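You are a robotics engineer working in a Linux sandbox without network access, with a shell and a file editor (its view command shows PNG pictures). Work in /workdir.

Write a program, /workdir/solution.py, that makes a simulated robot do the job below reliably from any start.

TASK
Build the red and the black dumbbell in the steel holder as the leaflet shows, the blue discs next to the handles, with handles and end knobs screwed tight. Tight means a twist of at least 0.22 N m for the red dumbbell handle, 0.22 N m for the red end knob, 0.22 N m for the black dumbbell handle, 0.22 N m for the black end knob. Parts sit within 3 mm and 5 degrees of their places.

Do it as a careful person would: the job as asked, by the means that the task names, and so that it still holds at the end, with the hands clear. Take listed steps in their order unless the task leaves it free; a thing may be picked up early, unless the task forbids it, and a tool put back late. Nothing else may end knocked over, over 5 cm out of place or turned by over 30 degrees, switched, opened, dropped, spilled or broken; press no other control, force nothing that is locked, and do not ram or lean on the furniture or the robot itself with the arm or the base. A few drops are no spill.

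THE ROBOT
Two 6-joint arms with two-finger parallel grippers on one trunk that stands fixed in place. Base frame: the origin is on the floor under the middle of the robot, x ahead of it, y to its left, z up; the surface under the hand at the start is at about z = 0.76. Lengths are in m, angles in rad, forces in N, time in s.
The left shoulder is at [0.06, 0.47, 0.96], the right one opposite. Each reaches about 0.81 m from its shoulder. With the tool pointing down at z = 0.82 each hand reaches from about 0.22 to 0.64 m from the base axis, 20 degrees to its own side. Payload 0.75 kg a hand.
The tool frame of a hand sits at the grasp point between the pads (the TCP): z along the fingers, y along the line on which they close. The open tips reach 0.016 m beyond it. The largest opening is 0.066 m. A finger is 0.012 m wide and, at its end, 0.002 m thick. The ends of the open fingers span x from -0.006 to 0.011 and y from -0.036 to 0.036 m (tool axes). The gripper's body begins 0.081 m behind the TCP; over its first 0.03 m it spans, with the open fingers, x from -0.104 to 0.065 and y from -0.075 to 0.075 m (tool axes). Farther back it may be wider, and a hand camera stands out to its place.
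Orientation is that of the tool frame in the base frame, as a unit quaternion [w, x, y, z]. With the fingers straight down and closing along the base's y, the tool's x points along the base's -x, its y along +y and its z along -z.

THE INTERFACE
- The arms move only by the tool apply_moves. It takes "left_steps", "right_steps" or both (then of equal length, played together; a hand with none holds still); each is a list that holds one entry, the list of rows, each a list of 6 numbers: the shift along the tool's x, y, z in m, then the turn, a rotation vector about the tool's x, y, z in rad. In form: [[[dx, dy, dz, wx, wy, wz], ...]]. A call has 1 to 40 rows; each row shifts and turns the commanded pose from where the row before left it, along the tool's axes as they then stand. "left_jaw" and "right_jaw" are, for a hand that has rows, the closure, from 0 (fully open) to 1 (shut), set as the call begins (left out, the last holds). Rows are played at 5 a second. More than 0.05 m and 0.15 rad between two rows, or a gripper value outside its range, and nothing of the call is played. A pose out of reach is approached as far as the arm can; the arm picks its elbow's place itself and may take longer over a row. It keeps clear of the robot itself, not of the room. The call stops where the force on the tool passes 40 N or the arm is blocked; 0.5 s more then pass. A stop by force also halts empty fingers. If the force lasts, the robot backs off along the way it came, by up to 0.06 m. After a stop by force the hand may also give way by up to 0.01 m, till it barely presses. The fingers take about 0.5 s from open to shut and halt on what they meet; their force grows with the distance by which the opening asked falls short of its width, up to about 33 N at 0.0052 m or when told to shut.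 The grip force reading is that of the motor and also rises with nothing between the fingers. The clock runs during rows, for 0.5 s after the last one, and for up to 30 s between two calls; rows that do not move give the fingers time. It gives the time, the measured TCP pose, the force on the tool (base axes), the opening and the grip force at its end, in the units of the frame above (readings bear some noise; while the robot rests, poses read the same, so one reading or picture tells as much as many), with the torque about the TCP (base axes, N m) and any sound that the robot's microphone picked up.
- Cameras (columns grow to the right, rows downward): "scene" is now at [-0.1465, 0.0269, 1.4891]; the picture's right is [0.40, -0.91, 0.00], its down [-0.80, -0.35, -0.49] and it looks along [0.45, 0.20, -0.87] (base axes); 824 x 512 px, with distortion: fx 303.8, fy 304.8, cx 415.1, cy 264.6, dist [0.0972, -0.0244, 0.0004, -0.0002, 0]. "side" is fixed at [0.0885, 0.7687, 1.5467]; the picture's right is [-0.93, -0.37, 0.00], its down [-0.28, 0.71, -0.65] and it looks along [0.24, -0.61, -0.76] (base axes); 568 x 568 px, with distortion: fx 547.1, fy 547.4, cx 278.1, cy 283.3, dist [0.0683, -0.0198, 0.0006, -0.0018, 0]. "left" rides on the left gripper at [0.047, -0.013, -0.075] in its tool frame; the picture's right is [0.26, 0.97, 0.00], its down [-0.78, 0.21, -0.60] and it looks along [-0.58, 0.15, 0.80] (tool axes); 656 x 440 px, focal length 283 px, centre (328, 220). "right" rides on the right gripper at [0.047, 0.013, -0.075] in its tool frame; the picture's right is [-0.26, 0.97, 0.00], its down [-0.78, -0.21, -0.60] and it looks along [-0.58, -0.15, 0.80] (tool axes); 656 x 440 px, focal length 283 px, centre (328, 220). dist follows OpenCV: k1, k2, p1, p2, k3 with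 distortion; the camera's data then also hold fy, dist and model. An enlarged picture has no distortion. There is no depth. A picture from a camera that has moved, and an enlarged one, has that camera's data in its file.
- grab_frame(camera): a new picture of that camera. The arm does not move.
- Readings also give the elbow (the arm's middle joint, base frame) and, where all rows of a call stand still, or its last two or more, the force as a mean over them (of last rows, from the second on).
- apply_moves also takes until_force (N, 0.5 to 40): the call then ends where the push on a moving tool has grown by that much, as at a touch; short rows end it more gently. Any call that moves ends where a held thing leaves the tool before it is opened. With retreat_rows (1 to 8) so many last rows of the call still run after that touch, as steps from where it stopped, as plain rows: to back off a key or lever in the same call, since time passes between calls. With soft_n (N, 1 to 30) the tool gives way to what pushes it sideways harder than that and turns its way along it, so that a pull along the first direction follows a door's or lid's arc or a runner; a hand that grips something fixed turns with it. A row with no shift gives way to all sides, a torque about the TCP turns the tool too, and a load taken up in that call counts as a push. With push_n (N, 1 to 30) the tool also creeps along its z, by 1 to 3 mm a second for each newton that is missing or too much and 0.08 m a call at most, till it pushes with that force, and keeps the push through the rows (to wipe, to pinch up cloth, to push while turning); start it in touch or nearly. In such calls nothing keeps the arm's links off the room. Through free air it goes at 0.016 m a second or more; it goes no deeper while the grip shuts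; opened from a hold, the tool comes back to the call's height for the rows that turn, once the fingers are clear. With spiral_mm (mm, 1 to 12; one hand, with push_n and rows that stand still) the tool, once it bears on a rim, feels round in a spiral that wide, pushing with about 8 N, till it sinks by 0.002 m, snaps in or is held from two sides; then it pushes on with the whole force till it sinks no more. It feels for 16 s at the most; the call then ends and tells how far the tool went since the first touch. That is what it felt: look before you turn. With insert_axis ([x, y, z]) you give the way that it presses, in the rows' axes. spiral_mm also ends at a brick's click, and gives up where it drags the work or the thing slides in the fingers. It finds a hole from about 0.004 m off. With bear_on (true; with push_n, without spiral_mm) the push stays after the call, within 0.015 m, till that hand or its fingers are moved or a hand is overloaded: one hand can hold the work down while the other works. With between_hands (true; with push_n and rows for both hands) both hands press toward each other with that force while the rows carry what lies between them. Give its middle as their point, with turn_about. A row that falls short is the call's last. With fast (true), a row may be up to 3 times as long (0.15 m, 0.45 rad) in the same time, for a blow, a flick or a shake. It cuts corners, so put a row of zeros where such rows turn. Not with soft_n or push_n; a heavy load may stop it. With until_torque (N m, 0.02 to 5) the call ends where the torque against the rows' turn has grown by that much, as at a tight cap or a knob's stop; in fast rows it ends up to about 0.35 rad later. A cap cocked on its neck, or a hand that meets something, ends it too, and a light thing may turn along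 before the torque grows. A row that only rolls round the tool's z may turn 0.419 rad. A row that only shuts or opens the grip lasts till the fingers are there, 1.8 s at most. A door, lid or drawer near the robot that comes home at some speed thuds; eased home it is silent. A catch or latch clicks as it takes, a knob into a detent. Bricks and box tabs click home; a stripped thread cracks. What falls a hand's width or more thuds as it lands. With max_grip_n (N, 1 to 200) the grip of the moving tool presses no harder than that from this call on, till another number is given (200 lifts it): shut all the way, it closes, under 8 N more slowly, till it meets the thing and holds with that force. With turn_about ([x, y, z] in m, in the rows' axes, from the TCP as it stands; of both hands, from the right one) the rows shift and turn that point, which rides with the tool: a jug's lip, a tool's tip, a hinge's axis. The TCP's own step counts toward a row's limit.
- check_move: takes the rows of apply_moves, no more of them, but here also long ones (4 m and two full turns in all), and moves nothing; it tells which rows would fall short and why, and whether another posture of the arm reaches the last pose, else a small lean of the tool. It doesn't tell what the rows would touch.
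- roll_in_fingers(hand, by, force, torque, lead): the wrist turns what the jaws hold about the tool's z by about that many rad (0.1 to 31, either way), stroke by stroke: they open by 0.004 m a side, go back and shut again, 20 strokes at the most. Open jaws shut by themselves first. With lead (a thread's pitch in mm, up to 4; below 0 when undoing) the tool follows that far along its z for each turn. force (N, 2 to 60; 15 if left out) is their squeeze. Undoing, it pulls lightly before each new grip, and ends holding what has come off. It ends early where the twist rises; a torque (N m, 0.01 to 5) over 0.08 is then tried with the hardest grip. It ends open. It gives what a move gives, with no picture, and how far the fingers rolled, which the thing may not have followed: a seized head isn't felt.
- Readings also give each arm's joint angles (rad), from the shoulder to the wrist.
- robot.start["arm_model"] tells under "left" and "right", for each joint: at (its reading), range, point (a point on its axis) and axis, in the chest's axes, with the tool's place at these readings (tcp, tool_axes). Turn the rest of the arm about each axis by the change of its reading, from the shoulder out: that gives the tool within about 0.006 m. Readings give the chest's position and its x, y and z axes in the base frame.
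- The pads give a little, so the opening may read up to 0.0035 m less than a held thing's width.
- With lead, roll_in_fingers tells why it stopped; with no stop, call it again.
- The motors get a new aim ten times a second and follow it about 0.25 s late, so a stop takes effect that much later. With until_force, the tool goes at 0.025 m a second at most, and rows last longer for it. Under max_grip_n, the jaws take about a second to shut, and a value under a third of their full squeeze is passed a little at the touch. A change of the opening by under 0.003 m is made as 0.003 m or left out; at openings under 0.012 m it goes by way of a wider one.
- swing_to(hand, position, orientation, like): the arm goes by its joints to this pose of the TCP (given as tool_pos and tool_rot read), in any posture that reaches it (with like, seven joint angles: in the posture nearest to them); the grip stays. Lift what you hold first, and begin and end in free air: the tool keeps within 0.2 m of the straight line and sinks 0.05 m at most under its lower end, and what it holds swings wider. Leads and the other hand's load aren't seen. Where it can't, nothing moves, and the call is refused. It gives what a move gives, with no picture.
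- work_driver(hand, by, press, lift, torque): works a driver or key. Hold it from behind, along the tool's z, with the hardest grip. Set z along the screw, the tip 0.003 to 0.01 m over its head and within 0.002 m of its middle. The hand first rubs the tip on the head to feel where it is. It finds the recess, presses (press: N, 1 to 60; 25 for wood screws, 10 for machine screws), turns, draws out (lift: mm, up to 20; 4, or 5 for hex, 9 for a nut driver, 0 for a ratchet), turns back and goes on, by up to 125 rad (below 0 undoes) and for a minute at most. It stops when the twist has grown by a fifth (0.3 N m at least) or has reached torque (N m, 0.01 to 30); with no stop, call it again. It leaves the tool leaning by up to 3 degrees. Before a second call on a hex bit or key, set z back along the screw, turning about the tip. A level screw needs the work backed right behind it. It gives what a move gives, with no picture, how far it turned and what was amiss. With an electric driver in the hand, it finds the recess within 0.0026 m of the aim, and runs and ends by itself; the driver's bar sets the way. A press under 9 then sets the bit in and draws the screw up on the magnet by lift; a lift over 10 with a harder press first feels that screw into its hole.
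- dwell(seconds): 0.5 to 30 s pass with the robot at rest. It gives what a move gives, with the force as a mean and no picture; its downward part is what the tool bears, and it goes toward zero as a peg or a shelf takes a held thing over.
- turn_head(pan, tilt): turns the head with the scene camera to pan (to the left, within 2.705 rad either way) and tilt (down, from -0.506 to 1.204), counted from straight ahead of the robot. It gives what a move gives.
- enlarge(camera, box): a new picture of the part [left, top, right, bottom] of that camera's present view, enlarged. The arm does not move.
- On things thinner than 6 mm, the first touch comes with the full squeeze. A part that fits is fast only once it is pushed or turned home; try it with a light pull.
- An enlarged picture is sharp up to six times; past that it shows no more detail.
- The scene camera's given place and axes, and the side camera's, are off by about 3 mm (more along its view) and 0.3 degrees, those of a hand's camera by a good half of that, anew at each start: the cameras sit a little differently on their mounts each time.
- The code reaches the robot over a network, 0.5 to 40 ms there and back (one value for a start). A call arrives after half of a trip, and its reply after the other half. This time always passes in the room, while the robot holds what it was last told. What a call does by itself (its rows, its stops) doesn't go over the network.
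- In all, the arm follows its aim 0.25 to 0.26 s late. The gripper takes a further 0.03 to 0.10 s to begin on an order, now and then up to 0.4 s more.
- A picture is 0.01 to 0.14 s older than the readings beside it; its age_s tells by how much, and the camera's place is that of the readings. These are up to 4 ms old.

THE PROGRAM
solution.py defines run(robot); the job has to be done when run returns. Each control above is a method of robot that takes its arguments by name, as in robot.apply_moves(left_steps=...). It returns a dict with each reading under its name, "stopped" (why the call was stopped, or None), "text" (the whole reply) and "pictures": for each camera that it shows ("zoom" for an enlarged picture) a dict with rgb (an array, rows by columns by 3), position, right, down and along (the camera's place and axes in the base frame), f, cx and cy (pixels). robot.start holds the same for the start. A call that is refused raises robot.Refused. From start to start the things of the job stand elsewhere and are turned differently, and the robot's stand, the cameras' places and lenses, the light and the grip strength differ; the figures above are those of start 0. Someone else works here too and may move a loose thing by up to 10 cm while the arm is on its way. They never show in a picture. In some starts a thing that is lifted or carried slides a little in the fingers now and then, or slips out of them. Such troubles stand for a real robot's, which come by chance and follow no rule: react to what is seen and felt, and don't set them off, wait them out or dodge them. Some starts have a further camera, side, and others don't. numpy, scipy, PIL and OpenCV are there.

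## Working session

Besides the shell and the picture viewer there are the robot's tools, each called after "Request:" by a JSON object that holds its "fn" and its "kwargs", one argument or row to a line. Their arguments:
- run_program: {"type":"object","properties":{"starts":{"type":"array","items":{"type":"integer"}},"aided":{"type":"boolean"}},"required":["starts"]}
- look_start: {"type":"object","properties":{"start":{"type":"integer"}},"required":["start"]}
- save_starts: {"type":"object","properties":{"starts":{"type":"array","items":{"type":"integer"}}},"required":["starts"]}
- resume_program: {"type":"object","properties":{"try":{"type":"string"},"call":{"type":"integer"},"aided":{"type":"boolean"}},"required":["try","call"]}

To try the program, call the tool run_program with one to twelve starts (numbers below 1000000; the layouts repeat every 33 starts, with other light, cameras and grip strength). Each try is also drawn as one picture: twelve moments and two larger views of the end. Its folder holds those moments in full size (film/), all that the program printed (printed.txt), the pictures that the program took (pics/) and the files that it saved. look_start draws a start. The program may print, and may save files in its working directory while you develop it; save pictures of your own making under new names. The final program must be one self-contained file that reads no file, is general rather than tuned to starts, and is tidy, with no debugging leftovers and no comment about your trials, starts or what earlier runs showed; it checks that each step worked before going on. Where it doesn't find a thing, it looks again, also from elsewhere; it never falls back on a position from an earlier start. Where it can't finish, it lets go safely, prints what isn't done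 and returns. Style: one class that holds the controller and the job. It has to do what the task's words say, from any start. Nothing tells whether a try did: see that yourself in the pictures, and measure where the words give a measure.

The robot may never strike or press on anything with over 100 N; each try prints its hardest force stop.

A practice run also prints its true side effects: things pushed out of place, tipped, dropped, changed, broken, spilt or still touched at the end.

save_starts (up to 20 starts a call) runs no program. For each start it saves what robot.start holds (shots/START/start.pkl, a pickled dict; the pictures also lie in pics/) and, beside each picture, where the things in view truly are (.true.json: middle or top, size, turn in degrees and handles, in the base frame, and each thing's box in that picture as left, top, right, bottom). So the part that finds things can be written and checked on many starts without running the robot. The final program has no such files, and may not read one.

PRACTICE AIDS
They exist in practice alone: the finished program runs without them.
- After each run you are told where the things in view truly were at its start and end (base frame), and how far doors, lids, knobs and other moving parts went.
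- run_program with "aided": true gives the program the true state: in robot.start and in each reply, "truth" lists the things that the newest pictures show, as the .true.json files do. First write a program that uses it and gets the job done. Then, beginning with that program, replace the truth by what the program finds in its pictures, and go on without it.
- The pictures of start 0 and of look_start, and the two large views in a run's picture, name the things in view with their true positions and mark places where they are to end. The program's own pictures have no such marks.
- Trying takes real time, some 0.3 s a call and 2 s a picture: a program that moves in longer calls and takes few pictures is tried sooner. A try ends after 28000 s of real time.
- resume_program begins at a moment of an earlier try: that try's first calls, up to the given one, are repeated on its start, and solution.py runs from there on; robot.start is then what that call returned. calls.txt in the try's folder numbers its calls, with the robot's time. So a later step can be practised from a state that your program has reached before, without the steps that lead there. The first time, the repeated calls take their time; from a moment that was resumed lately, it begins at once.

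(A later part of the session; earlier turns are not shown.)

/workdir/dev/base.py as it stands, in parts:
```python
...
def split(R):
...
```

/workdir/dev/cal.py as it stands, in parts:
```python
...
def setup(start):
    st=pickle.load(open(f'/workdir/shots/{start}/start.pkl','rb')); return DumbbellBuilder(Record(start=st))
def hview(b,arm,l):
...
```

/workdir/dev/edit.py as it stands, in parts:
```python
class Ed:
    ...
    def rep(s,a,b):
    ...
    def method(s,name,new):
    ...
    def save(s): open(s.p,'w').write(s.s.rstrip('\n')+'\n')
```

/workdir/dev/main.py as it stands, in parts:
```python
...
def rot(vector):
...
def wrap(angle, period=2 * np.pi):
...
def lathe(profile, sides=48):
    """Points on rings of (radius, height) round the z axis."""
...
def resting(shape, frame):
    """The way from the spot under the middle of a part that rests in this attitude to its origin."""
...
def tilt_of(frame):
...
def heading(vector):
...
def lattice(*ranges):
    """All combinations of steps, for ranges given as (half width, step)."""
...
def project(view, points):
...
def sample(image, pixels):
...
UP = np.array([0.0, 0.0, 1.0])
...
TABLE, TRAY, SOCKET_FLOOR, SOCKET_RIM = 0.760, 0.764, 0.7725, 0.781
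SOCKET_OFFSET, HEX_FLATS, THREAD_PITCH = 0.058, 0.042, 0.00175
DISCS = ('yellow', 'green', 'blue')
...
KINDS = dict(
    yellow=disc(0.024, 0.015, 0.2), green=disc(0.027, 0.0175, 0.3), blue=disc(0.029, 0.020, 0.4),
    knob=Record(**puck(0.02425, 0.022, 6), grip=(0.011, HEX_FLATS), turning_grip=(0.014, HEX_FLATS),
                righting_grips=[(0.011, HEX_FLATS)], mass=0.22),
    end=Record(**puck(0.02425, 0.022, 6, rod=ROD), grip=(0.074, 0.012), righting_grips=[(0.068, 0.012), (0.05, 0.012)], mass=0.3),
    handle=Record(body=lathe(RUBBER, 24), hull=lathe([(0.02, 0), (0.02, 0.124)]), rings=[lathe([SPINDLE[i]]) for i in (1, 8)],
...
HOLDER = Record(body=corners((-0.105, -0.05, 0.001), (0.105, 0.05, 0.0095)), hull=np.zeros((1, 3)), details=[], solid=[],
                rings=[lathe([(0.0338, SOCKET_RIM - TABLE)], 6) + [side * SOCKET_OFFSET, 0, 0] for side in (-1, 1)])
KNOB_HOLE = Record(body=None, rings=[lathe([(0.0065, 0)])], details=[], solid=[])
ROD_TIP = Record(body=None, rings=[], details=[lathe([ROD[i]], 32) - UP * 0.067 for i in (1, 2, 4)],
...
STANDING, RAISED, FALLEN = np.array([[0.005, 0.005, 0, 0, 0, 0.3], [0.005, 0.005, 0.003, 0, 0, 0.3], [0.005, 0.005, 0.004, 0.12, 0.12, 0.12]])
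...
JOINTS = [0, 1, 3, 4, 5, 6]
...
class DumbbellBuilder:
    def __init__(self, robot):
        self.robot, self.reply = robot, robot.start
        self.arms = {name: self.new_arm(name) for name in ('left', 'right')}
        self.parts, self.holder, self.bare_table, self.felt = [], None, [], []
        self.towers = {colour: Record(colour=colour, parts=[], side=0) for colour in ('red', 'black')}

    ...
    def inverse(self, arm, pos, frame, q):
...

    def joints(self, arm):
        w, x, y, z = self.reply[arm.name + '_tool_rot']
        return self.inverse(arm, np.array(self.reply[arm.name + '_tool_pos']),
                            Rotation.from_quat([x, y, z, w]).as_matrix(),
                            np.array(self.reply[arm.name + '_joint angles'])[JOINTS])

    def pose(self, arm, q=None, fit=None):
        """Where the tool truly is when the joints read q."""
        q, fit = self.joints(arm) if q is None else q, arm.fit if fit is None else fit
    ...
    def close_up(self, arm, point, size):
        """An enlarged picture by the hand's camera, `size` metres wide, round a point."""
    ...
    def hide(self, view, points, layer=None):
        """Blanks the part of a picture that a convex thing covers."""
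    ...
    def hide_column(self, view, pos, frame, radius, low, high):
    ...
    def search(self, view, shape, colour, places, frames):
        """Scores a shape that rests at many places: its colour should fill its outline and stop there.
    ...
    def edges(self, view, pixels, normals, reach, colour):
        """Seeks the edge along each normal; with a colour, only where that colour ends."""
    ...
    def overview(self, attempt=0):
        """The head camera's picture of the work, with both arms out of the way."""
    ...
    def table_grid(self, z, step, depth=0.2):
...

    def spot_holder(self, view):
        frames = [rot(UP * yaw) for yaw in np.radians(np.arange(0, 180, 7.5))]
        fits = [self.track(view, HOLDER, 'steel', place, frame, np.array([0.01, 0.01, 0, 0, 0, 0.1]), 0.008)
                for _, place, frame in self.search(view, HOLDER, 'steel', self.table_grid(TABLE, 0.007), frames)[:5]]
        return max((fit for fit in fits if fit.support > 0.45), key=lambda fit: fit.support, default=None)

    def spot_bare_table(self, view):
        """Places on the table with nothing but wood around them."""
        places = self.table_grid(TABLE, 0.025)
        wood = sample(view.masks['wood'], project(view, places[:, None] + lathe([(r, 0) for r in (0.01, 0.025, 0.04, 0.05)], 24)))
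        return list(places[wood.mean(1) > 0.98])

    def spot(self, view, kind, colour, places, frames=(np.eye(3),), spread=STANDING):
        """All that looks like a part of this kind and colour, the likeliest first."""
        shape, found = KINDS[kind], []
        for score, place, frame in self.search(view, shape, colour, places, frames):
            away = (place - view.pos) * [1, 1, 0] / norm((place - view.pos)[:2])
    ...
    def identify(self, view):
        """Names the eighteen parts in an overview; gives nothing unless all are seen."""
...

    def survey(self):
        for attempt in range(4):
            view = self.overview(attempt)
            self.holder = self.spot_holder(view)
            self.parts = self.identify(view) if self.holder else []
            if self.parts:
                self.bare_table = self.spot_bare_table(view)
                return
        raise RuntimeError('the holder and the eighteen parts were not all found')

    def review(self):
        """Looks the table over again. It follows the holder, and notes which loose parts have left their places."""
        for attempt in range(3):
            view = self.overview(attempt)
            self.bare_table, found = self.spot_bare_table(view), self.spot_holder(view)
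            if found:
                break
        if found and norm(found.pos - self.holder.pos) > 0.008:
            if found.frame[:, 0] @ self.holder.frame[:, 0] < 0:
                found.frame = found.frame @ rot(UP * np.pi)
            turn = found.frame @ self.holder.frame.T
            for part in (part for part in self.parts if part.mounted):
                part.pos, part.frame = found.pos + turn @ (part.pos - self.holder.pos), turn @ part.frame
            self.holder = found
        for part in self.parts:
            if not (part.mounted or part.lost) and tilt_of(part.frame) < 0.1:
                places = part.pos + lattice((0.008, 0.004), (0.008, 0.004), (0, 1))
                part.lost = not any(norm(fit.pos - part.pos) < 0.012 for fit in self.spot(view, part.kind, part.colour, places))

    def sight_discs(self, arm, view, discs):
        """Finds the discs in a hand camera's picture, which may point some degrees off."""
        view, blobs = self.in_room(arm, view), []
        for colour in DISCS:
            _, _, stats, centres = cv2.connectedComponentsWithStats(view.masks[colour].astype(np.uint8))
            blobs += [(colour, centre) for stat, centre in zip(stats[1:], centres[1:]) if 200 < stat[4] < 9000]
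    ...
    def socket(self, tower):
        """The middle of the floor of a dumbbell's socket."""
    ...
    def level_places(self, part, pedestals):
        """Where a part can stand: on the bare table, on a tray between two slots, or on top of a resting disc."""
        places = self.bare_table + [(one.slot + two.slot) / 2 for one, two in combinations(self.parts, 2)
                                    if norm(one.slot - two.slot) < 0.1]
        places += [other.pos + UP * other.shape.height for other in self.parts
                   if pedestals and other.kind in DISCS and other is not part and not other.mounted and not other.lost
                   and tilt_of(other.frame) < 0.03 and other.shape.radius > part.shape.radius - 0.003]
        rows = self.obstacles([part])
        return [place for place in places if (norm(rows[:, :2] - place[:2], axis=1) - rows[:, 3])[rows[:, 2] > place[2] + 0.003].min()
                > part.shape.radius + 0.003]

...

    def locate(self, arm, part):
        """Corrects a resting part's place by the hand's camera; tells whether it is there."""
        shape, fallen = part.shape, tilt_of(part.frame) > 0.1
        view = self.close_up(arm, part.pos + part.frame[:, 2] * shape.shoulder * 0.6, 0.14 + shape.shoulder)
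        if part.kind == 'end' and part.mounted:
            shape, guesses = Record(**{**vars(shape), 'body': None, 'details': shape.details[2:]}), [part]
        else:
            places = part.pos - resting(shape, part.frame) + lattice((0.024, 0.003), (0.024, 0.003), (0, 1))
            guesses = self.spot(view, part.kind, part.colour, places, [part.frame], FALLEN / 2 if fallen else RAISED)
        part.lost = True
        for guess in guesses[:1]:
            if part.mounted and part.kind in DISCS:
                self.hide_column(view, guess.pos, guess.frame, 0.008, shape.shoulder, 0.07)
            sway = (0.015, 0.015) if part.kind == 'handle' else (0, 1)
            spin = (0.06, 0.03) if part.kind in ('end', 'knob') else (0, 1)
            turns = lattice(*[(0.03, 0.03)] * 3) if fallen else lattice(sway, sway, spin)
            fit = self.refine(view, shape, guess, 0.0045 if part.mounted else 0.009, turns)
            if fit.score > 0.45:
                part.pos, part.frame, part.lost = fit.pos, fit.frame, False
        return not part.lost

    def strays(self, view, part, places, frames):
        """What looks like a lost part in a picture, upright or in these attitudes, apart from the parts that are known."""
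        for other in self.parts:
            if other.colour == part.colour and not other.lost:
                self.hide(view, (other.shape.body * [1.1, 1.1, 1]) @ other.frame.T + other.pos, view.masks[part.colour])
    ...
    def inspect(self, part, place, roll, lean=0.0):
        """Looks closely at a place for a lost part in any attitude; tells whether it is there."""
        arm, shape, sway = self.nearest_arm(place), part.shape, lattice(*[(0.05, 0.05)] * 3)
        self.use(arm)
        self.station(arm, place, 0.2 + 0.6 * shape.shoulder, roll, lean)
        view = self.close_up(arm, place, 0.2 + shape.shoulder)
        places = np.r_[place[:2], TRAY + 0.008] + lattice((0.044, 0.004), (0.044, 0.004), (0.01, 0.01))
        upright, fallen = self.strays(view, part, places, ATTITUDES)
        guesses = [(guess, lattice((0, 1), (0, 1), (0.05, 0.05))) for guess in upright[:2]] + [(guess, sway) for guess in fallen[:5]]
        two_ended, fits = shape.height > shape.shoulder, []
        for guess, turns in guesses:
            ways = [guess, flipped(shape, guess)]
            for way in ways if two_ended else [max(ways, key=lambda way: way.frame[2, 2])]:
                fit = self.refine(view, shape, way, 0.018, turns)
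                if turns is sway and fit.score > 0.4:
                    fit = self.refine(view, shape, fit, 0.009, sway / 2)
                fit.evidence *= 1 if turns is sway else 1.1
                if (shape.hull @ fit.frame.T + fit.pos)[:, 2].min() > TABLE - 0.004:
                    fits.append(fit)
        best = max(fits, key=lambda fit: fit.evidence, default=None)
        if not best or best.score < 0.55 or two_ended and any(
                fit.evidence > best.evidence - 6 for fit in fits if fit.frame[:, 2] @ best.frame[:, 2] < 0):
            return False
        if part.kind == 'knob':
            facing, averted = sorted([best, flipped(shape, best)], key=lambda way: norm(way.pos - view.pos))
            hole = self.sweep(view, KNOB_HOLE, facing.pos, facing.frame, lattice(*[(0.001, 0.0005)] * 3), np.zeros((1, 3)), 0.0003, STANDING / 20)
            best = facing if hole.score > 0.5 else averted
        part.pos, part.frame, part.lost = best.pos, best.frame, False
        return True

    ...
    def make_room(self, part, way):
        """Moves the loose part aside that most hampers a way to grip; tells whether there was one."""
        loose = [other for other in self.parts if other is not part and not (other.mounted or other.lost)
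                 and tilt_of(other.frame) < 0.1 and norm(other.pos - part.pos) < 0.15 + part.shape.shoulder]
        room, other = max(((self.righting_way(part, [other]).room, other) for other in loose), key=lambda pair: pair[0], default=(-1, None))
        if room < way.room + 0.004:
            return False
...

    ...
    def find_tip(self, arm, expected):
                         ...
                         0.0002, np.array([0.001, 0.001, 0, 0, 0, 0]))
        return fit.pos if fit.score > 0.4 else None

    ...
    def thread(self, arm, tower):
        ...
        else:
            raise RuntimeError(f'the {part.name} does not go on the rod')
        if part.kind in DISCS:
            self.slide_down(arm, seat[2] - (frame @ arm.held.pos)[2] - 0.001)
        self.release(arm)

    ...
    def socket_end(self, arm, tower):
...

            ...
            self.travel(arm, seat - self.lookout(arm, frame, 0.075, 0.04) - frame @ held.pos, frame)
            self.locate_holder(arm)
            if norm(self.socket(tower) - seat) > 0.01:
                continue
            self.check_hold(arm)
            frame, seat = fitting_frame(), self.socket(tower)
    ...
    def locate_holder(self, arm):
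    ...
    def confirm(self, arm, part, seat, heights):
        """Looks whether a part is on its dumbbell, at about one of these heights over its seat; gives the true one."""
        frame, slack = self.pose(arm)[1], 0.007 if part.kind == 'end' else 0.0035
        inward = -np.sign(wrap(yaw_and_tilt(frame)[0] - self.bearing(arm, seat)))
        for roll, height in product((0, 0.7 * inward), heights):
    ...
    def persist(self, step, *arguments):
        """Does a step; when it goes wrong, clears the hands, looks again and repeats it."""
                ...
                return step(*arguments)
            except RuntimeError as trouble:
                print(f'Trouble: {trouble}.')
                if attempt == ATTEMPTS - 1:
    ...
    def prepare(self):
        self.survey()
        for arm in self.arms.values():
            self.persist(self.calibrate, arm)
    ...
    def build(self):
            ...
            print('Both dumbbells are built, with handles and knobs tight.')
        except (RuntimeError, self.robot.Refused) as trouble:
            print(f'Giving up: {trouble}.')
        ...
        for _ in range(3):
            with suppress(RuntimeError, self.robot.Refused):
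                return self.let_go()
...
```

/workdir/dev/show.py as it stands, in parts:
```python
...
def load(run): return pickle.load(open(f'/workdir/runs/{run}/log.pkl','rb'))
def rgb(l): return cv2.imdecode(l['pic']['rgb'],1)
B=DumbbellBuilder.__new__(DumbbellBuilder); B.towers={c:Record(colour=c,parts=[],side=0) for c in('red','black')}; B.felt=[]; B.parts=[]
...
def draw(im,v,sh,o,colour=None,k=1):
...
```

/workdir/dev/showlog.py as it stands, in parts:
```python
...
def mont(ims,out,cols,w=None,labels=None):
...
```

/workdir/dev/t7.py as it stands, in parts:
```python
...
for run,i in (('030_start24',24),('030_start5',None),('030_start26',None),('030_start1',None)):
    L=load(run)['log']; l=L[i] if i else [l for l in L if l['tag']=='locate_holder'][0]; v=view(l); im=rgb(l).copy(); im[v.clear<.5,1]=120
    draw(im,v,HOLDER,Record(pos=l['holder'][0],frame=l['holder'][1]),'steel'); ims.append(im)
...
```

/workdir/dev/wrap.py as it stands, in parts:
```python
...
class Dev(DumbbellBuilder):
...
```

View /workdir/dev/m1.png

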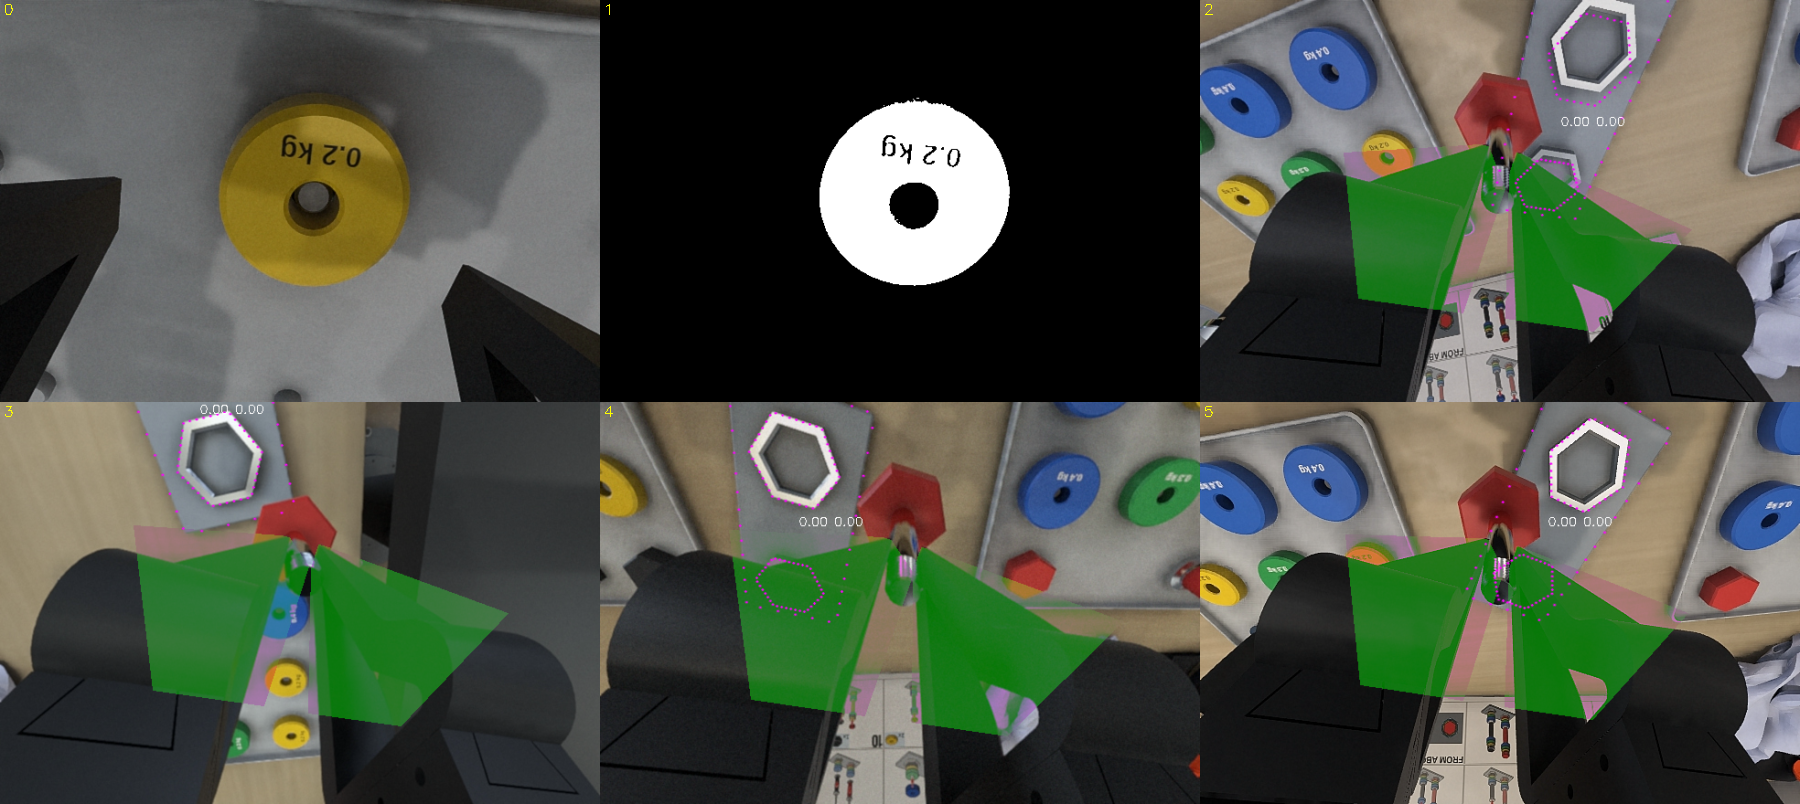

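```bash
cd /workdir; python3 - <<'E'
import sys; sys.path.insert(0,'dev')
from edit import Ed
e=Ed()
e.method('joints','''
    def joints(self, arm):
        """The joints' readings, made finer by the tool's pose unless the elbow is straight."""
        q, (w, x, y, z) = np.array(self.reply[arm.name + '_joint angles'])[JOINTS], self.reply[arm.name + '_tool_rot']
        if q[2] < 0.4:
            return q
        return self.inverse(arm, np.array(self.reply[arm.name + '_tool_pos']), Rotation.from_quat([x, y, z, w]).as_matrix(), q)
''')
e.rep("""KNOB_HOLE = Record(""","""SOCKET = Record(body=None, rings=[lathe([(r, SOCKET_RIM - SOCKET_FLOOR)], 6) for r in (0.0338, 0.0268)], details=[], solid=[])
KNOB_HOLE = Record(""")
e.method('locate_holder','''
    def find_socket(self, arm, tower):
        """Corrects the holder's pose by a close-up of a socket's rim; tells whether that is there."""
        held, (pos, frame), seat = arm.held, self.pose(arm), self.socket(tower)
        view = self.close_up(arm, seat, 0.16)
        self.hide_column(view, pos + frame @ held.pos, frame @ held.frame, 0.026, 0, held.part.shape.shoulder)
        fit = self.sweep(view, SOCKET, seat, self.holder.frame, lattice((0.015, 0.001), (0.015, 0.001), (0, 1)),
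                         lattice((0, 1), (0, 1), (0.06, 0.03)), 0.0005, np.array([0.002, 0.002, 0.001, 0, 0, 0.03]))
        if fit.score > 0.6:
            self.holder = Record(pos=np.r_[(fit.pos - fit.frame[:, 0] * tower.side * SOCKET_OFFSET)[:2], TABLE], frame=fit.frame)
        return fit.score > 0.6
''')
e.rep("""            self.locate_holder(arm)
            if norm(self.socket(tower) - seat) > 0.01:
                continue
""","""            if not self.find_socket(arm, tower):
                self.review()
                continue
            if norm(self.socket(tower) - seat) > 0.01:
                continue
""")
e.save()
E
cat > dev/t8.py <<'E'
import sys,glob,os,time; sys.path.insert(0,'/workdir/dev')
from show import *
ims=[];names=[]
for f in sorted(glob.glob('runs/030*/log.pkl')+glob.glob('runs/028*/log.pkl')):
    run=f.split('/')[1]; L=load(run)['log']
    for i,l in enumerate(L):
        if l['tag']!='locate_holder': continue
        v=view(l); arm=l['arm']; B.holder=Record(pos=l['holder'][0],frame=l['holder'][1]); side=1 if B.holder.frame[1,0]>0 else -1
        tw=Record(side=side*(1 if 'red' in arm.held.part.name else -1)); B.pose=lambda a:l['pose']; B.close_up=lambda *a:v
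        s0=B.socket(tw); old=l['tracks'][-1]['out']; so=old.pos+old.frame[:,0]*tw.side*SOCKET_OFFSET
        sw=B.sweep; out=[]
        def sweep(*a): r=DumbbellBuilder.sweep(B,*a); out.append(r); return r
        B.sweep=sweep; ok=B.find_socket(arm,tw); del B.sweep; r=out[0]
        T=[t for t in l['truth'] if 'holder' in t['name']]
        print(run,i,'%.2f %.2f'%(r.score,r.support),'moved',(r.pos-s0)*1000,'vs old',(r.pos-so)[:2]*1000,'yaw %.1f'%np.degrees(wrap(heading(r.frame[:,0])-np.radians(T[0]['yaw']),np.pi)) if T else '')
        if r.score<.75 or len(ims)<2: im=rgb(l); draw(im,v,SOCKET,r); ims.append(im); names.append(f'{run} {i}')
mont(ims[:6],'dev/m1.png',3,600,names[:6])
E
python3 dev/t8.py; grep -h -A30 -E "^#.* (0 red|1 black) end" runs/030*/printed.txt | grep -B1 -E "^#" | grep locate | cut -c1-110
```

```text
028_start0 23 0.99 1.00 moved [ 0.24 -0.21  0.09] vs old [-0.09  0.45] yaw 0.2
028_start0 31 0.98 0.97 moved [ 0.08  0.85 -0.12] vs old [0.   0.26] yaw 0.1
028_start2 23 0.99 1.00 moved [-0.58 -0.71  0.24] vs old [0.03 0.39] yaw 0.4
028_start2 31 0.97 1.00 moved [ 0.19  0.7  -0.02] vs old [0.07 0.4 ] yaw 0.5
030_start1 23 0.99 1.00 moved [ 0.13 -1.   -0.21] vs old [-0.2 -0.3] yaw 0.2
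030_start1 31 0.98 1.00 moved [-0.18 -0.47 -0.01] vs old [-0.3  -0.23] yaw 0.1
030_start11 23 0.95 0.99 moved [-0.02 -0.77 -0.11] vs old [ 0.01 -0.06] yaw 0.7
030_start11 28 0.98 1.00 moved [-0.36  1.11 -0.19] vs old [-0.14 -0.09] yaw 0.6
030_start12 23 0.89 0.99 moved [-2.41  0.51 -0.66] vs old [0.07 0.25] yaw 0.5
030_start12 31 0.98 1.00 moved [ 0.06  0.52 -0.2 ] vs old [-0.27 -0.24] yaw 0.5
030_start13 23 0.96 0.99 moved [-0.58 -0.42  0.14] vs old [-0.08  0.04] yaw 0.4
030_start13 31 0.98 1.00 moved [ 0.25 -0.06 -0.07] vs old [-0.09 -0.08] yaw 0.1
030_start17 23 0.99 1.00 moved [-0.6   0.45  0.26] vs old [-0.17  0.52] yaw 0.2
030_start17 31 0.97 1.00 moved [-0.25  0.76  0.69] vs old [-0.12  0.27] yaw -0.0
030_start24 23 0.98 1.00 moved [-0.99 -0.48 -0.2 ] vs old [-10.1    4.41] yaw 0.2
030_start24 24 0.97 1.00 moved [-9.96  4.2  -0.45] vs old [-15.91   7.05] yaw 0.2
030_start24 26 0.97 1.00 moved [-15.58   7.24  -0.41] vs old [-15.95   7.01] yaw 0.2
030_start24 28 0.95 1.00 moved [-16.22   7.05  -0.42] vs old [-20.93   9.28] yaw 0.5
030_start24 30 0.65 0.70 moved [-14.33   9.57  -0.22] vs old [-15.02   9.86] yaw 0.7
030_start24 37 0.99 1.00 moved [-0.48 -0.52 -0.4 ] vs old [-11.11   5.04] yaw 0.4
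030_start24 38 0.99 1.00 moved [-10.98   4.53  -0.02] vs old [-11.12   4.61] yaw 0.2
030_start24 40 0.96 1.00 moved [-11.16   4.92  -0.23] vs old [-10.68   4.66] yaw 0.3
030_start24 42 0.96 1.00 moved [-10.95   4.72  -0.39] vs old [-10.16   4.05] yaw 0.2
030_start24 44 0.99 1.00 moved [-10.24   3.9   -0.38] vs old [-10.04   3.48] yaw 0.3
030_start24 52 0.95 1.00 moved [-9.92  4.11 -0.67] vs old [-10.6    4.83] yaw 0.3
030_start24 54 0.95 1.00 moved [-10.22   5.06  -0.35] vs old [-10.51   6.35] yaw 0.2
030_start24 56 0.94 0.98 moved [-10.81   5.82  -0.41] vs old [-11.15   5.63] yaw 0.4
030_start24 58 0.90 0.95 moved [-11.32   5.89  -0.5 ] vs old [-11.32   5.89] yaw 0.5
030_start24 60 0.90 0.94 moved [-0.34 -0.26 -0.96] vs old [-0.08 -0.02] yaw -0.1
030_start25 26 0.96 1.00 moved [ 1.01 -0.61 -0.54] vs old [-0.02 -0.1 ] yaw -0.4
030_start25 31 0.97 1.00 moved [ 0.02 -0.64 -0.4 ] vs old [-0.11 -0.15] yaw -0.7
030_start26 23 0.98 1.00 moved [-0.37  0.09 -0.03] vs old [ 0.05 -0.03] yaw -0.4
030_start26 31 0.94 1.00 moved [0.15 0.32 0.32] vs old [-0.03 -0.04] yaw -0.5
030_start28 23 0.97 0.93 moved [0.32 0.11 0.02] vs old [-0.07 -0.04] yaw 0.5
030_start28 31 0.96 0.97 moved [-0.68 -0.08  0.34] vs old [-0.04 -0.04] yaw 0.5
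030_start29 26 0.95 1.00 moved [-0.73 -0.93  0.49] vs old [ 0.26 -0.29] yaw 0.7
030_start29 31 0.98 1.00 moved [ 0.17 -0.16  0.27] vs old [-0.32  0.16] yaw 0.3
030_start5 23 0.91 0.96 moved [-0.43 -0.48 -0.26] vs old [-0.08 -0.1 ] yaw -0.3
030_start5 28 0.99 1.00 moved [-0.27  0.69 -0.01] vs old [-0.17 -0.07] yaw -0.3
    locate red end True 0.87 moved [ 0.44 -0.08 -0.81] err [-6.28 -4.59 -0.81] tilt 0 0 p 25
    locate black end True 0.83 moved [ 0.11 -0.08 -0.62] err [-5.97 -3.71 -0.62] tilt 0 0 p 33
    locate red end True 0.86 moved [ 0.36  0.12 -1.97] err [-5.82  2.17 -1.97] tilt 0 0 p 25
    locate black end True 0.82 moved [-0.28 -0.05 -0.87] err [-6.53  3.4  -0.87] tilt 0 0 p 30
    locate red end True 0.86 moved [ 0.26 -0.01 -0.41] err [-12.35   1.69  -0.41] tilt 0 0 p 25
    locate black end True 0.80 moved [ 0.02  0.36 -0.74] err [-12.14   1.51  -0.74] tilt 0 0 p 33
    locate red end True 0.88 moved [-0.46  0.14 -0.65] err [ 3.55 -4.88 -0.65] tilt 0 0 p 25
    locate black end True 0.78 moved [-0.53  0.23 -0.62] err [ 3.13 -5.74 -0.62] tilt 0 0 p 33
    locate red end True 0.81 moved [-0.38  0.08  0.08] err [8.65 5.43 0.08] tilt 0 0 p 25
    locate black end True 0.85 moved [-0.39  0.36 -0.18] err [ 9.03  5.83 -0.18] tilt 0 0 p 33
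    locate red end True 0.84 moved [ 0.21  0.16 -0.75] err [-1.18 -0.34 -0.75] tilt 0 0 p 28
    locate black end True 0.81 moved [-0.3  -0.16 -1.16] err [-0.98 -0.51 -1.16] tilt 0 0 p 33
    locate red end True 0.82 moved [-0.28 -0.13 -1.1 ] err [ 0.13  0.64 -1.1 ] tilt 0 0 p 25
    locate black end True 0.84 moved [ 0.71  0.33 -0.86] err [-0.05  0.98 -0.86] tilt 0 0 p 33
    locate red end True 0.87 moved [-0.37  0.69 -0.05] err [-4.19  0.64 -0.05] tilt 0 0 p 25
    locate black end True 0.83 moved [0.08 0.59 0.15] err [-3.64  0.5   0.15] tilt 0 0 p 33
    locate red end True 0.84 moved [ 0.34  0.2  -0.11] err [-5.09 -5.53 -0.11] tilt 0 0 p 28
    locate black end True 0.84 moved [ 0.15  0.2  -0.37] err [-4.27 -6.24 -0.37] tilt 0 0 p 33
    locate red end True 0.79 moved [ 0.9  -1.58  0.82] err [-2.21  2.46  0.82] tilt 0 0 p 25
    locate black end True 0.80 moved [-0.17  0.11 -0.84] err [-3.67  4.28 -0.84] tilt 0 0 p 30
```

```bash
cd /workdir; python3 - <<'E'
import sys; sys.path.insert(0,'dev')
from edit import Ed
e=Ed()
e.rep("""        if fit.score > 0.6:
            self.holder = Record(""","""        if fit.score > 0.75:
            self.holder = Record(""")
e.rep("return fit.score > 0.6\n","return fit.score > 0.75\n")
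e.method('spot_holder','''
    def spot_holder(self, view):
        """Once the holder is known, it is sought only near its place. What is built on it hides some of its edges."""
        places, guesses, fits = self.table_grid(TABLE, 0.007), [], []
        if self.holder:
            places, guesses = places[norm(places - self.holder.pos, axis=1) < 0.14], [(1, self.holder.pos, self.holder.frame)]
        guesses += self.search(view, HOLDER, 'steel', places, [rot(UP * yaw) for yaw in np.radians(np.arange(0, 180, 7.5))])
        for _, place, frame in guesses:
            if self.holder and frame[:, 0] @ self.holder.frame[:, 0] < 0:
                frame = frame @ rot(UP * np.pi)
            seen = Record(**{**vars(view), 'clear': view.clear.copy()})
            for part in (part for part in self.parts if part.mounted):
                self.hide(seen, place + (part.pos + part.shape.hull - self.holder.pos) @ self.holder.frame @ frame.T)
            fits.append(self.track(seen, HOLDER, 'steel', place, frame, np.array([0.01, 0.01, 0, 0, 0, 0.1]), 0.008))
        return max((fit for fit in fits if fit.support > 0.6), key=lambda fit: fit.support, default=None)
''')
e.save()
E
cat > dev/t9.py <<'E'
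import sys,glob,os,time; sys.path.insert(0,'/workdir/dev')
from show import *
rng=np.random.default_rng(0)
for f in sorted(glob.glob('runs/030*/log.pkl')+glob.glob('runs/029*/log.pkl')):
    run=f.split('/')[1]; L=load(run)['log']
    if len(L)<5: continue
    H=[l['holder'] for l in L if l['holder']][0]; n=0
    for i,l in enumerate(L):
        if l['cam']!='scene' or n>2 and i<len(L)-1: continue
        n+=1
        v=view(l); o=''
        if l['holder'] and norm(l['holder'][0]-H[0])>.03: continue
        for moved in (0,1):
            d=np.zeros(3); R=np.eye(3)
            if moved: a=rng.uniform(0,7); d=np.array([np.cos(a),np.sin(a),0])*rng.uniform(.04,.1); R=rot(UP*rng.uniform(-.3,.3))
            B.holder=Record(pos=H[0]+d,frame=R@H[1]) if i else None
            B.parts=[Record(**{**p,'pos':H[0]+d+R@(p['pos']-H[0])},shape=KINDS[p['kind']]) for p in l['parts']]
            out=[]
            def track(*a): r=DumbbellBuilder.track(B,*a); out.append(r); return r
            B.track=track; r=B.spot_holder(v); del B.track
            good=[x.support for x in out if norm(x.pos-H[0])<.012]; bad=[x.support for x in out if norm(x.pos-H[0])>=.012]
            o+=' | good %.2f bad %.2f'%(max(good,default=0),max(bad,default=0))+(' None' if r is None else ' %.0f'%(norm(r.pos-H[0])*1000))
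        print(run,i,sum(p['mounted'] for p in l['parts']),o)
E
python3 dev/t9.py
```

```text
029_start0 0 0  | good 0.95 bad 0.52 0 | good 0.95 bad 0.52 0
029_start0 22 0  | good 0.92 bad 0.54 0 | good 0.92 bad 0.54 0
029_start0 32 0  | good 0.92 bad 0.49 0 | good 0.92 bad 0.49 0
029_start0 61 0  | good 0.93 bad 0.51 0 | good 0.92 bad 0.49 0
029_start3 0 0  | good 0.90 bad 0.58 0 | good 0.90 bad 0.58 0
029_start3 22 0  | good 0.95 bad 0.54 1 | good 0.95 bad 0.54 1
029_start3 28 0  | good 0.93 bad 0.47 1 | good 0.93 bad 0.47 1
029_start3 58 0  | good 0.92 bad 0.55 1 | good 0.92 bad 0.55 1
029_start4 0 0  | good 0.85 bad 0.49 0 | good 0.85 bad 0.49 0
029_start4 22 0  | good 0.80 bad 0.49 0 | good 0.80 bad 0.49 0
029_start4 24 0  | good 0.81 bad 0.48 0 | good 0.80 bad 0.48 0
029_start4 95 0  | good 0.83 bad 0.55 1 | good 0.83 bad 0.55 1
029_start6 0 0  | good 0.94 bad 0.50 0 | good 0.94 bad 0.50 0
029_start6 22 0  | good 0.92 bad 0.55 0 | good 0.92 bad 0.55 0
029_start6 32 0  | good 0.90 bad 0.54 0 | good 0.90 bad 0.54 0
029_start6 67 0  | good 0.94 bad 0.50 0 | good 0.94 bad 0.50 0
029_start7 0 0  | good 0.88 bad 0.55 0 | good 0.88 bad 0.55 0
029_start7 22 0  | good 0.79 bad 0.57 1 | good 0.79 bad 0.51 1
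029_start7 28 0  | good 0.88 bad 0.51 0 | good 0.88 bad 0.51 0
029_start7 59 0  | good 0.91 bad 0.57 0 | good 0.90 bad 0.57 0
029_start9 0 0  | good 0.89 bad 0.52 0 | good 0.89 bad 0.52 0
029_start9 22 0  | good 0.90 bad 0.49 1 | good 0.90 bad 0.49 1
029_start9 24 0  | good 0.88 bad 0.51 0 | good 0.88 bad 0.51 0
029_start9 82 0  | good 0.90 bad 0.57 1 | good 0.90 bad 0.51 1
030_start1 0 0  | good 0.86 bad 0.48 0 | good 0.86 bad 0.48 0
030_start1 135 18  | good 0.76 bad 0.41 2 | good 0.76 bad 0.38 2
030_start11 0 0  | good 0.92 bad 0.54 0 | good 0.92 bad 0.54 0
030_start11 124 18  | good 0.95 bad 0.43 0 | good 0.94 bad 0.44 0
030_start12 0 0  | good 0.70 bad 0.53 2 | good 0.70 bad 0.53 2
030_start12 109 14  | good 0.69 bad 0.42 2 | good 0.70 bad 0.45 2
030_start12 139 18  | good 0.75 bad 0.41 2 | good 0.76 bad 0.46 2
030_start13 0 0  | good 0.97 bad 0.58 0 | good 0.97 bad 0.58 0
030_start13 53 5  | good 0.97 bad 0.44 1 | good 0.96 bad 0.45 1
030_start13 117 5  | good 0.83 bad 0.51 2 | good 0.80 bad 0.47 2
030_start17 0 0  | good 0.96 bad 0.55 0 | good 0.96 bad 0.55 0
030_start17 133 18  | good 0.97 bad 0.60 0 | good 0.94 bad 0.61 0
030_start24 0 0  | good 0.85 bad 0.60 0 | good 0.85 bad 0.60 0
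030_start24 34 0  | good 0.85 bad 0.55 0 | good 0.85 bad 0.55 0
030_start24 59 1  | good 0.82 bad 0.46 0 | good 0.82 bad 0.47 0
030_start24 127 2  | good 0.84 bad 0.57 0 | good 0.81 bad 0.55 0
030_start25 0 0  | good 0.85 bad 0.47 0 | good 0.85 bad 0.47 0
030_start25 140 18  | good 0.85 bad 0.38 1 | good 0.81 bad 0.36 2
030_start26 0 0  | good 0.96 bad 0.50 0 | good 0.96 bad 0.50 0
030_start26 128 18  | good 0.96 bad 0.42 1 | good 0.96 bad 0.46 1
030_start26 131 18  | good 0.99 bad 0.36 1 | good 0.99 bad 0.42 1
030_start28 0 0  | good 0.83 bad 0.46 0 | good 0.83 bad 0.46 0
030_start28 130 18  | good 0.86 bad 0.46 2 | good 0.86 bad 0.47 2
030_start29 0 0  | good 0.95 bad 0.52 0 | good 0.95 bad 0.52 0
030_start29 137 18  | good 0.98 bad 0.46 0 | good 0.96 bad 0.46 0
030_start5 0 0  | good 0.88 bad 0.51 0 | good 0.88 bad 0.51 0
030_start5 130 18  | good 0.90 bad 0.49 1 | good 0.85 bad 0.47 1
```

```bash
cd /workdir; python3 - <<'E'
import sys; sys.path.insert(0,'dev')
from edit import Ed
e=Ed()
e.rep("fit.support > 0.6), key","fit.support > 0.55), key")
e.method('review','''
    def review(self):
        """Looks the table over again. It follows the holder, and notes which loose parts have left their places."""
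        for attempt in range(3):
            view = self.overview(attempt)
            self.bare_table, found = self.spot_bare_table(view), self.spot_holder(view)
            if found:
                break
        if found and norm(found.pos - self.holder.pos) > 0.008:
            turn = found.frame @ self.holder.frame.T
            for part in (part for part in self.parts if part.mounted):
                part.pos, part.frame = found.pos + turn @ (part.pos - self.holder.pos), turn @ part.frame
            self.holder = found
        for part in self.resting_parts():
            places = part.pos + lattice((0.008, 0.004), (0.008, 0.004), (0, 1))
            part.lost = not any(norm(fit.pos - part.pos) < 0.012 for fit in self.spot(view, part.kind, part.colour, places))

    def resting_parts(self):
        """The loose parts that stand in known places with nothing on top of them."""
        held = [arm.held.part for arm in self.arms.values() if arm.held]
        loose = [part for part in self.parts if not (part.mounted or part.lost or any(part is other for other in held))]
        return [part for part in loose if tilt_of(part.frame) < 0.1
                and not any(norm(other.pos - part.pos - UP * part.shape.height) < 0.01 for other in loose)]
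''')
e.rep("""        places += [other.pos + UP * other.shape.height for other in self.parts
                   if pedestals and other.kind in DISCS and other is not part and not other.mounted and not other.lost
                   and tilt_of(other.frame) < 0.03 and other.shape.radius > part.shape.radius - 0.003]
""","""        places += [other.pos + UP * other.shape.height for other in self.resting_parts()
                   if pedestals and other.kind in DISCS and other is not part and other.shape.radius > part.shape.radius - 0.003]
""")
e.rep("""        loose = [other for other in self.parts if other is not part and not (other.mounted or other.lost)
                 and tilt_of(other.frame) < 0.1 and norm(other.pos - part.pos) < 0.15 + part.shape.shoulder]
""","""        loose = [other for other in self.resting_parts() if norm(other.pos - part.pos) < 0.15 + part.shape.shoulder]
""")
e.method('refine','''
    def refine(self, view, shape, guess, side, depth, turns):
        """Fits all the edges of a part near a guess: within `side` across the line of sight, `depth` along it, and these turns."""
        sight = guess.pos + guess.frame[:, 2] * shape.shoulder / 2 - view.pos
        shifts = lattice((side, 0.0005), (side, 0.0005), (depth, 0.0015)) @ [[1, 0, 0], [0, 1, 0], sight / sight[2]]
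        return self.sweep(view, shape, guess.pos, guess.frame, shifts, turns, 0.0003,
                          np.r_[0.002, 0.002, 0.002, abs(turns).max(0).clip(0, 0.06)], shape.shoulder / 2)
''')
e.rep("fit = self.refine(view, shape, way, 0.018, turns)","fit = self.refine(view, shape, way, 0.001 if turns is sway else 0.003, 0.018, turns)")
e.rep("fit = self.refine(view, shape, fit, 0.009, sway / 2)","fit = self.refine(view, shape, fit, 0.001, 0.009, sway / 2)")
e.method('locate','''
    def locate(self, arm, part):
        """Corrects a resting part's place by the hand's camera; tells whether it is there.

        Its colour gives the first guess, and where that fails, the place at which it is expected."""
        shape, fallen, hexagonal = part.shape, tilt_of(part.frame) > 0.1, part.kind in ('end', 'knob')
        view = self.close_up(arm, part.pos + part.frame[:, 2] * shape.shoulder * 0.6, 0.14 + shape.shoulder)
        if part.kind == 'end' and part.mounted:
            shape, guesses = Record(**{**vars(shape), 'body': None, 'details': shape.details[2:]}), []
        else:
            places = part.pos - resting(shape, part.frame) + lattice((0.024, 0.003), (0.024, 0.003), (0, 1))
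            guesses = self.spot(view, part.kind, part.colour, places, [part.frame], FALLEN / 2 if fallen else RAISED)[:1]
        part.lost = True
        for guess in guesses + [part]:
            if part.mounted and part.kind in DISCS:
                self.hide_column(view, guess.pos, guess.frame, 0.008, shape.shoulder, 0.07)
            sway = (0.015, 0.015) if part.kind == 'handle' else (0, 1)
            spin = (np.pi / 6 if guess is part else 0.06, 0.03) if hexagonal else (0, 1)
            turns = lattice(*[(0.03, 0.03)] * 3) if fallen else lattice(sway, sway, spin)
            fit = self.refine(view, shape, guess, 0.004 if guess is part else 0.002, 0.0045 if part.mounted else 0.009, turns)
            if fit.score > (0.6 if guess is part else 0.45):
                part.pos, part.frame, part.lost = fit.pos, fit.frame, False
                break
        return not part.lost
''')
e.rep("return fit.pos if fit.score > 0.4 else None","return fit.pos if fit.score > 0.45 + 10 * norm(fit.pos - expected) else None")
e.rep("""            raise RuntimeError(f'the {part.name} does not go on the rod')
""","""            raise RuntimeError(f'the {part.name} does not go on the rod')
        tower.parts[-1].pos = np.r_[tip[:2], tower.parts[-1].pos[2]]
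""")
e.rep("frame, slack = self.pose(arm)[1], 0.007 if part.kind == 'end' else 0.0035\n","frame, slack = self.pose(arm)[1], 0.004\n")
e.rep("""            except RuntimeError as trouble:
                print(f'Trouble""","""            except self.troubles as trouble:
                print(f'Trouble""")
e.rep("except (RuntimeError, self.robot.Refused) as trouble:","except self.troubles as trouble:")
e.rep("with suppress(RuntimeError, self.robot.Refused):","with suppress(*self.troubles):")
e.rep("        self.robot, self.reply = robot, robot.start\n","        self.robot, self.reply, self.troubles = robot, robot.start, (RuntimeError, ValueError, robot.Refused)\n")
e.rep("        self.survey()\n","        self.persist(self.survey)\n")
e.method('survey','''
    def survey(self):
        for attempt in range(4):
            self.holder = None
            view = self.overview(attempt)
            self.holder = self.spot_holder(view)
            self.parts = self.identify(view) if self.holder else []
            if self.parts:
                self.bare_table = self.spot_bare_table(view)
                return
        raise RuntimeError('the holder and the eighteen parts were not all found')
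''') if False else None
e.save()
E
sed -i 's/Record(start=st)/Record(start=st,Refused=KeyError)/' dev/cal.py; cat dev/t2.py
```

```text
# replays locate on all logged locate pictures
import sys,time,glob; sys.path.insert(0,'/workdir/dev')
from show import *
from wrap import Dev,Spy
D=Dev.__new__(Dev); ims=[]; names=[]; D.robot=Record(truth=None); D.score=0
def kind_of(sh): return min(KINDS,key=lambda k:abs(KINDS[k].radius-sh.radius)+abs(KINDS[k].height-sh.height))
for run in sys.argv[1:]:
    L=load(run)['log']
    for i,l in enumerate(L):
        if l['tag']!='locate' or not l['tracks']: continue
        t0=l['tracks'][0]; t1=l['tracks'][-1]; kind=kind_of(t0['shape']); colour=t0['colour'] or 'red'
        v=view(l); old=t1['out']; l['tracks']=[]; D.log=[l]; D.close_up=lambda *a:v; D.robot.truth=l['truth']
        mounted=old.pos[2]>.769 and norm((old.pos-np.array([t for t in L[0]['truth'] if 'holder' in t['name']][0]['centre']))[:2])<.08
        part=Record(name=f'{colour} {kind}',kind=kind,colour=colour,shape=KINDS[kind],pos=np.r_[old.pos[:2]+[.002,-.002],(SOCKET_FLOOR if kind=='end' else old.pos[2]+THREADS.get(kind,0)) if mounted else old.pos[2]],frame=old.frame if kind=='end' and mounted else np.eye(3),mounted=mounted,lost=False)
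        tt=time.time()
        try: DumbbellBuilder.locate(D,l['arm'],part)
        except RuntimeError: pass
        c=part.pos+part.frame[:,2]*part.shape.height/2; t=D.true(c); d=(part.pos-old.pos-UP*THREADS.get(kind,0)*mounted)*1000
        bad=part.lost or kind=='end' and mounted or norm(d)>1 or D.score<.6
        if bad: print(run,i,part.name,mounted,not part.lost,'%.2f'%D.score,'old %.2f'%getattr(old,'score',0),d,t and (c-t['centre'])*1000,'%.1fs'%(time.time()-tt)); ims.append(overlay(l)); names.append(f'{run} {i}')
mont(ims[:24],'dev/m1.png',6,320,names[:24])
```

```bash
cd /workdir; python3 - <<'E'
import sys; sys.path.insert(0,'dev')
from edit import Ed
e=Ed()
e.rep("""        tower.parts[-1].pos = np.r_[tip[:2], tower.parts[-1].pos[2]]
""","""        for other in tower.parts:
            other.pos = other.pos + (tip - seat) * [1, 1, 0]
""")
e.rep("""            if fit.score > (0.6 if guess is part else 0.45):
""","""            coloured = sample(view.masks[part.colour], project(view, part.shape.body * [0.7, 0.7, 1] @ fit.frame.T + fit.pos)[None])
            if fit.score > 0.6 and coloured.mean() > 0.3 if guess is part else fit.score > 0.45:
""")
e.save()
E
cat > dev/t2.py <<'E'
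# replays locate on logged pictures, once normally and once without the colour guess
import sys,time,glob; sys.path.insert(0,'/workdir/dev')
from show import *
from wrap import Dev,Spy
D=Dev.__new__(Dev); ims=[]; names=[]; D.robot=Record(truth=None); D.score=0
for run in sys.argv[1:]:
    L=load(run)['log']; tt=time.time(); n=0
    for i,l in enumerate(L):
        if l['tag']!='locate': continue
        P=[Record(**p,shape=KINDS[p['kind']]) for p in l['parts']]; v=view(l); D.close_up=lambda *a:view(l)
        ch=[k for k,(p,q) in enumerate(zip(l['parts'],L[i+1]['parts'])) if l['tracks'] and norm(q['pos']-l['tracks'][-1]['out'].pos)<1e-9]
        c=np.array(v.clear.shape[::-1])/2
        k=ch[0] if ch else min(range(18),key=lambda k:norm(project(v,P[k].pos+UP*P[k].shape.shoulder*.6)-c)+2000*abs(norm(P[k].pos-l['pose'][0]))); old=l['tracks'][-1]['out'] if l['tracks'] else P[k]
        for blind in (0,1):
            part=Record(**vars(P[k])); l2=dict(l,tracks=[]); D.log=[l2]; n+=1
            if blind: D.spot=lambda *a:[]
            DumbbellBuilder.locate(D,l['arm'],part)
            if blind: del D.spot
            d=(part.pos-old.pos)*1000
            if part.lost or norm(d)>1.5 or not ch: print(run,i,blind,part.name,part.mounted,not part.lost,'%.2f'%D.score,'old %.2f'%getattr(old,'score',0),d)
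    print(run,(time.time()-tt)/n)
E
(python3 dev/t2.py 030_start12 030_start26 > /tmp/a.txt & python3 dev/t2.py 030_start29 030_start25 > /tmp/b.txt; wait); cat /tmp/a.txt /tmp/b.txt | cut -c1-150
```

```text
030_start12 74 0 red handle True True 0.76 old 0.76 [0.02 0.01 0.01]
030_start12 74 1 red handle True True 0.78 old 0.76 [0.03 0.01 0.03]
030_start12 83 0 black handle True True 0.82 old 0.83 [ 0.01 -0.01  0.01]
030_start12 83 1 black handle True True 0.80 old 0.83 [-0.    0.   -0.04]
030_start12 108 0 yellow disc of the red dumbbell False True 0.91 old 0.49 [-3.03 -0.18  4.59]
030_start12 108 1 yellow disc of the red dumbbell False True 0.91 old 0.49 [-3.03 -0.18  4.59]
030_start12 128 0 red knob True True 0.87 old 0.87 [ 0.   -0.01 -0.03]
030_start12 128 1 red knob True True 0.87 old 0.87 [-0.   -0.   -0.03]
030_start12 137 0 black knob True True 0.79 old 0.81 [-0.   -0.   -0.01]
030_start12 137 1 black knob True True 0.79 old 0.81 [-0.    0.   -0.01]
030_start12 0.4540979291001956
030_start26 73 0 red handle True True 0.80 old 0.80 [ 0.01 -0.   -0.01]
030_start26 73 1 red handle True True 0.78 old 0.80 [ 0.01 -0.01 -0.13]
030_start26 82 0 black handle True True 0.80 old 0.80 [ 0.03 -0.01 -0.05]
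030_start26 82 1 black handle True True 0.80 old 0.80 [ 0.02 -0.02 -0.14]
030_start26 121 0 red knob True True 0.84 old 0.84 [-0.02 -0.01  0.02]
030_start26 121 1 red knob True True 0.84 old 0.84 [-0.02 -0.01  0.01]
030_start26 129 0 black knob True True 0.76 old 0.80 [ 0.01  0.02 -0.02]
030_start26 129 1 black knob True True 0.76 old 0.80 [-0.    0.02 -0.01]
030_start26 0.45816343360477024
030_start29 77 0 red handle True True 0.81 old 0.81 [ 0.02 -0.04 -0.09]
030_start29 77 1 red handle True True 0.81 old 0.81 [ 0.02 -0.04 -0.09]
030_start29 83 0 black handle True True 0.81 old 0.81 [-0.02  0.01  0.04]
030_start29 83 1 black handle True True 0.80 old 0.81 [0.04 0.01 0.08]
030_start29 128 0 red knob True True 0.90 old 0.91 [ 0.   -0.   -0.01]
030_start29 128 1 red knob True True 0.90 old 0.91 [ 0.   -0.   -0.01]
030_start29 134 0 black knob True True 0.89 old 0.89 [0.   0.01 0.  ]
030_start29 134 1 black knob True True 0.89 old 0.89 [ 0.    0.01 -0.  ]
030_start29 135 0 black knob True True 0.75 old 0.00 [ 3.15  1.04 -3.73]
030_start29 135 1 black knob True True 0.75 old 0.00 [ 3.15  1.04 -3.73]
030_start29 0.47352153311173123
030_start25 79 0 red handle True True 0.80 old 0.81 [-0.03 -0.03 -0.03]
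030_start25 79 1 red handle True True 0.81 old 0.81 [-0.05 -0.05  0.09]
030_start25 85 0 black handle True True 0.78 old 0.78 [-0.03 -0.04  0.27]
030_start25 85 1 black handle True True 0.80 old 0.78 [ 0.01 -0.01  0.16]
030_start25 132 0 red knob True True 0.86 old 0.87 [ 0.01  0.01 -0.02]
030_start25 132 1 red knob True True 0.87 old 0.87 [ 0.02  0.01 -0.03]
030_start25 138 0 black knob True True 0.90 old 0.90 [ 0.    0.   -0.01]
030_start25 138 1 black knob True True 0.90 old 0.90 [ 0.    0.   -0.01]
030_start25 0.4614554567539946
```

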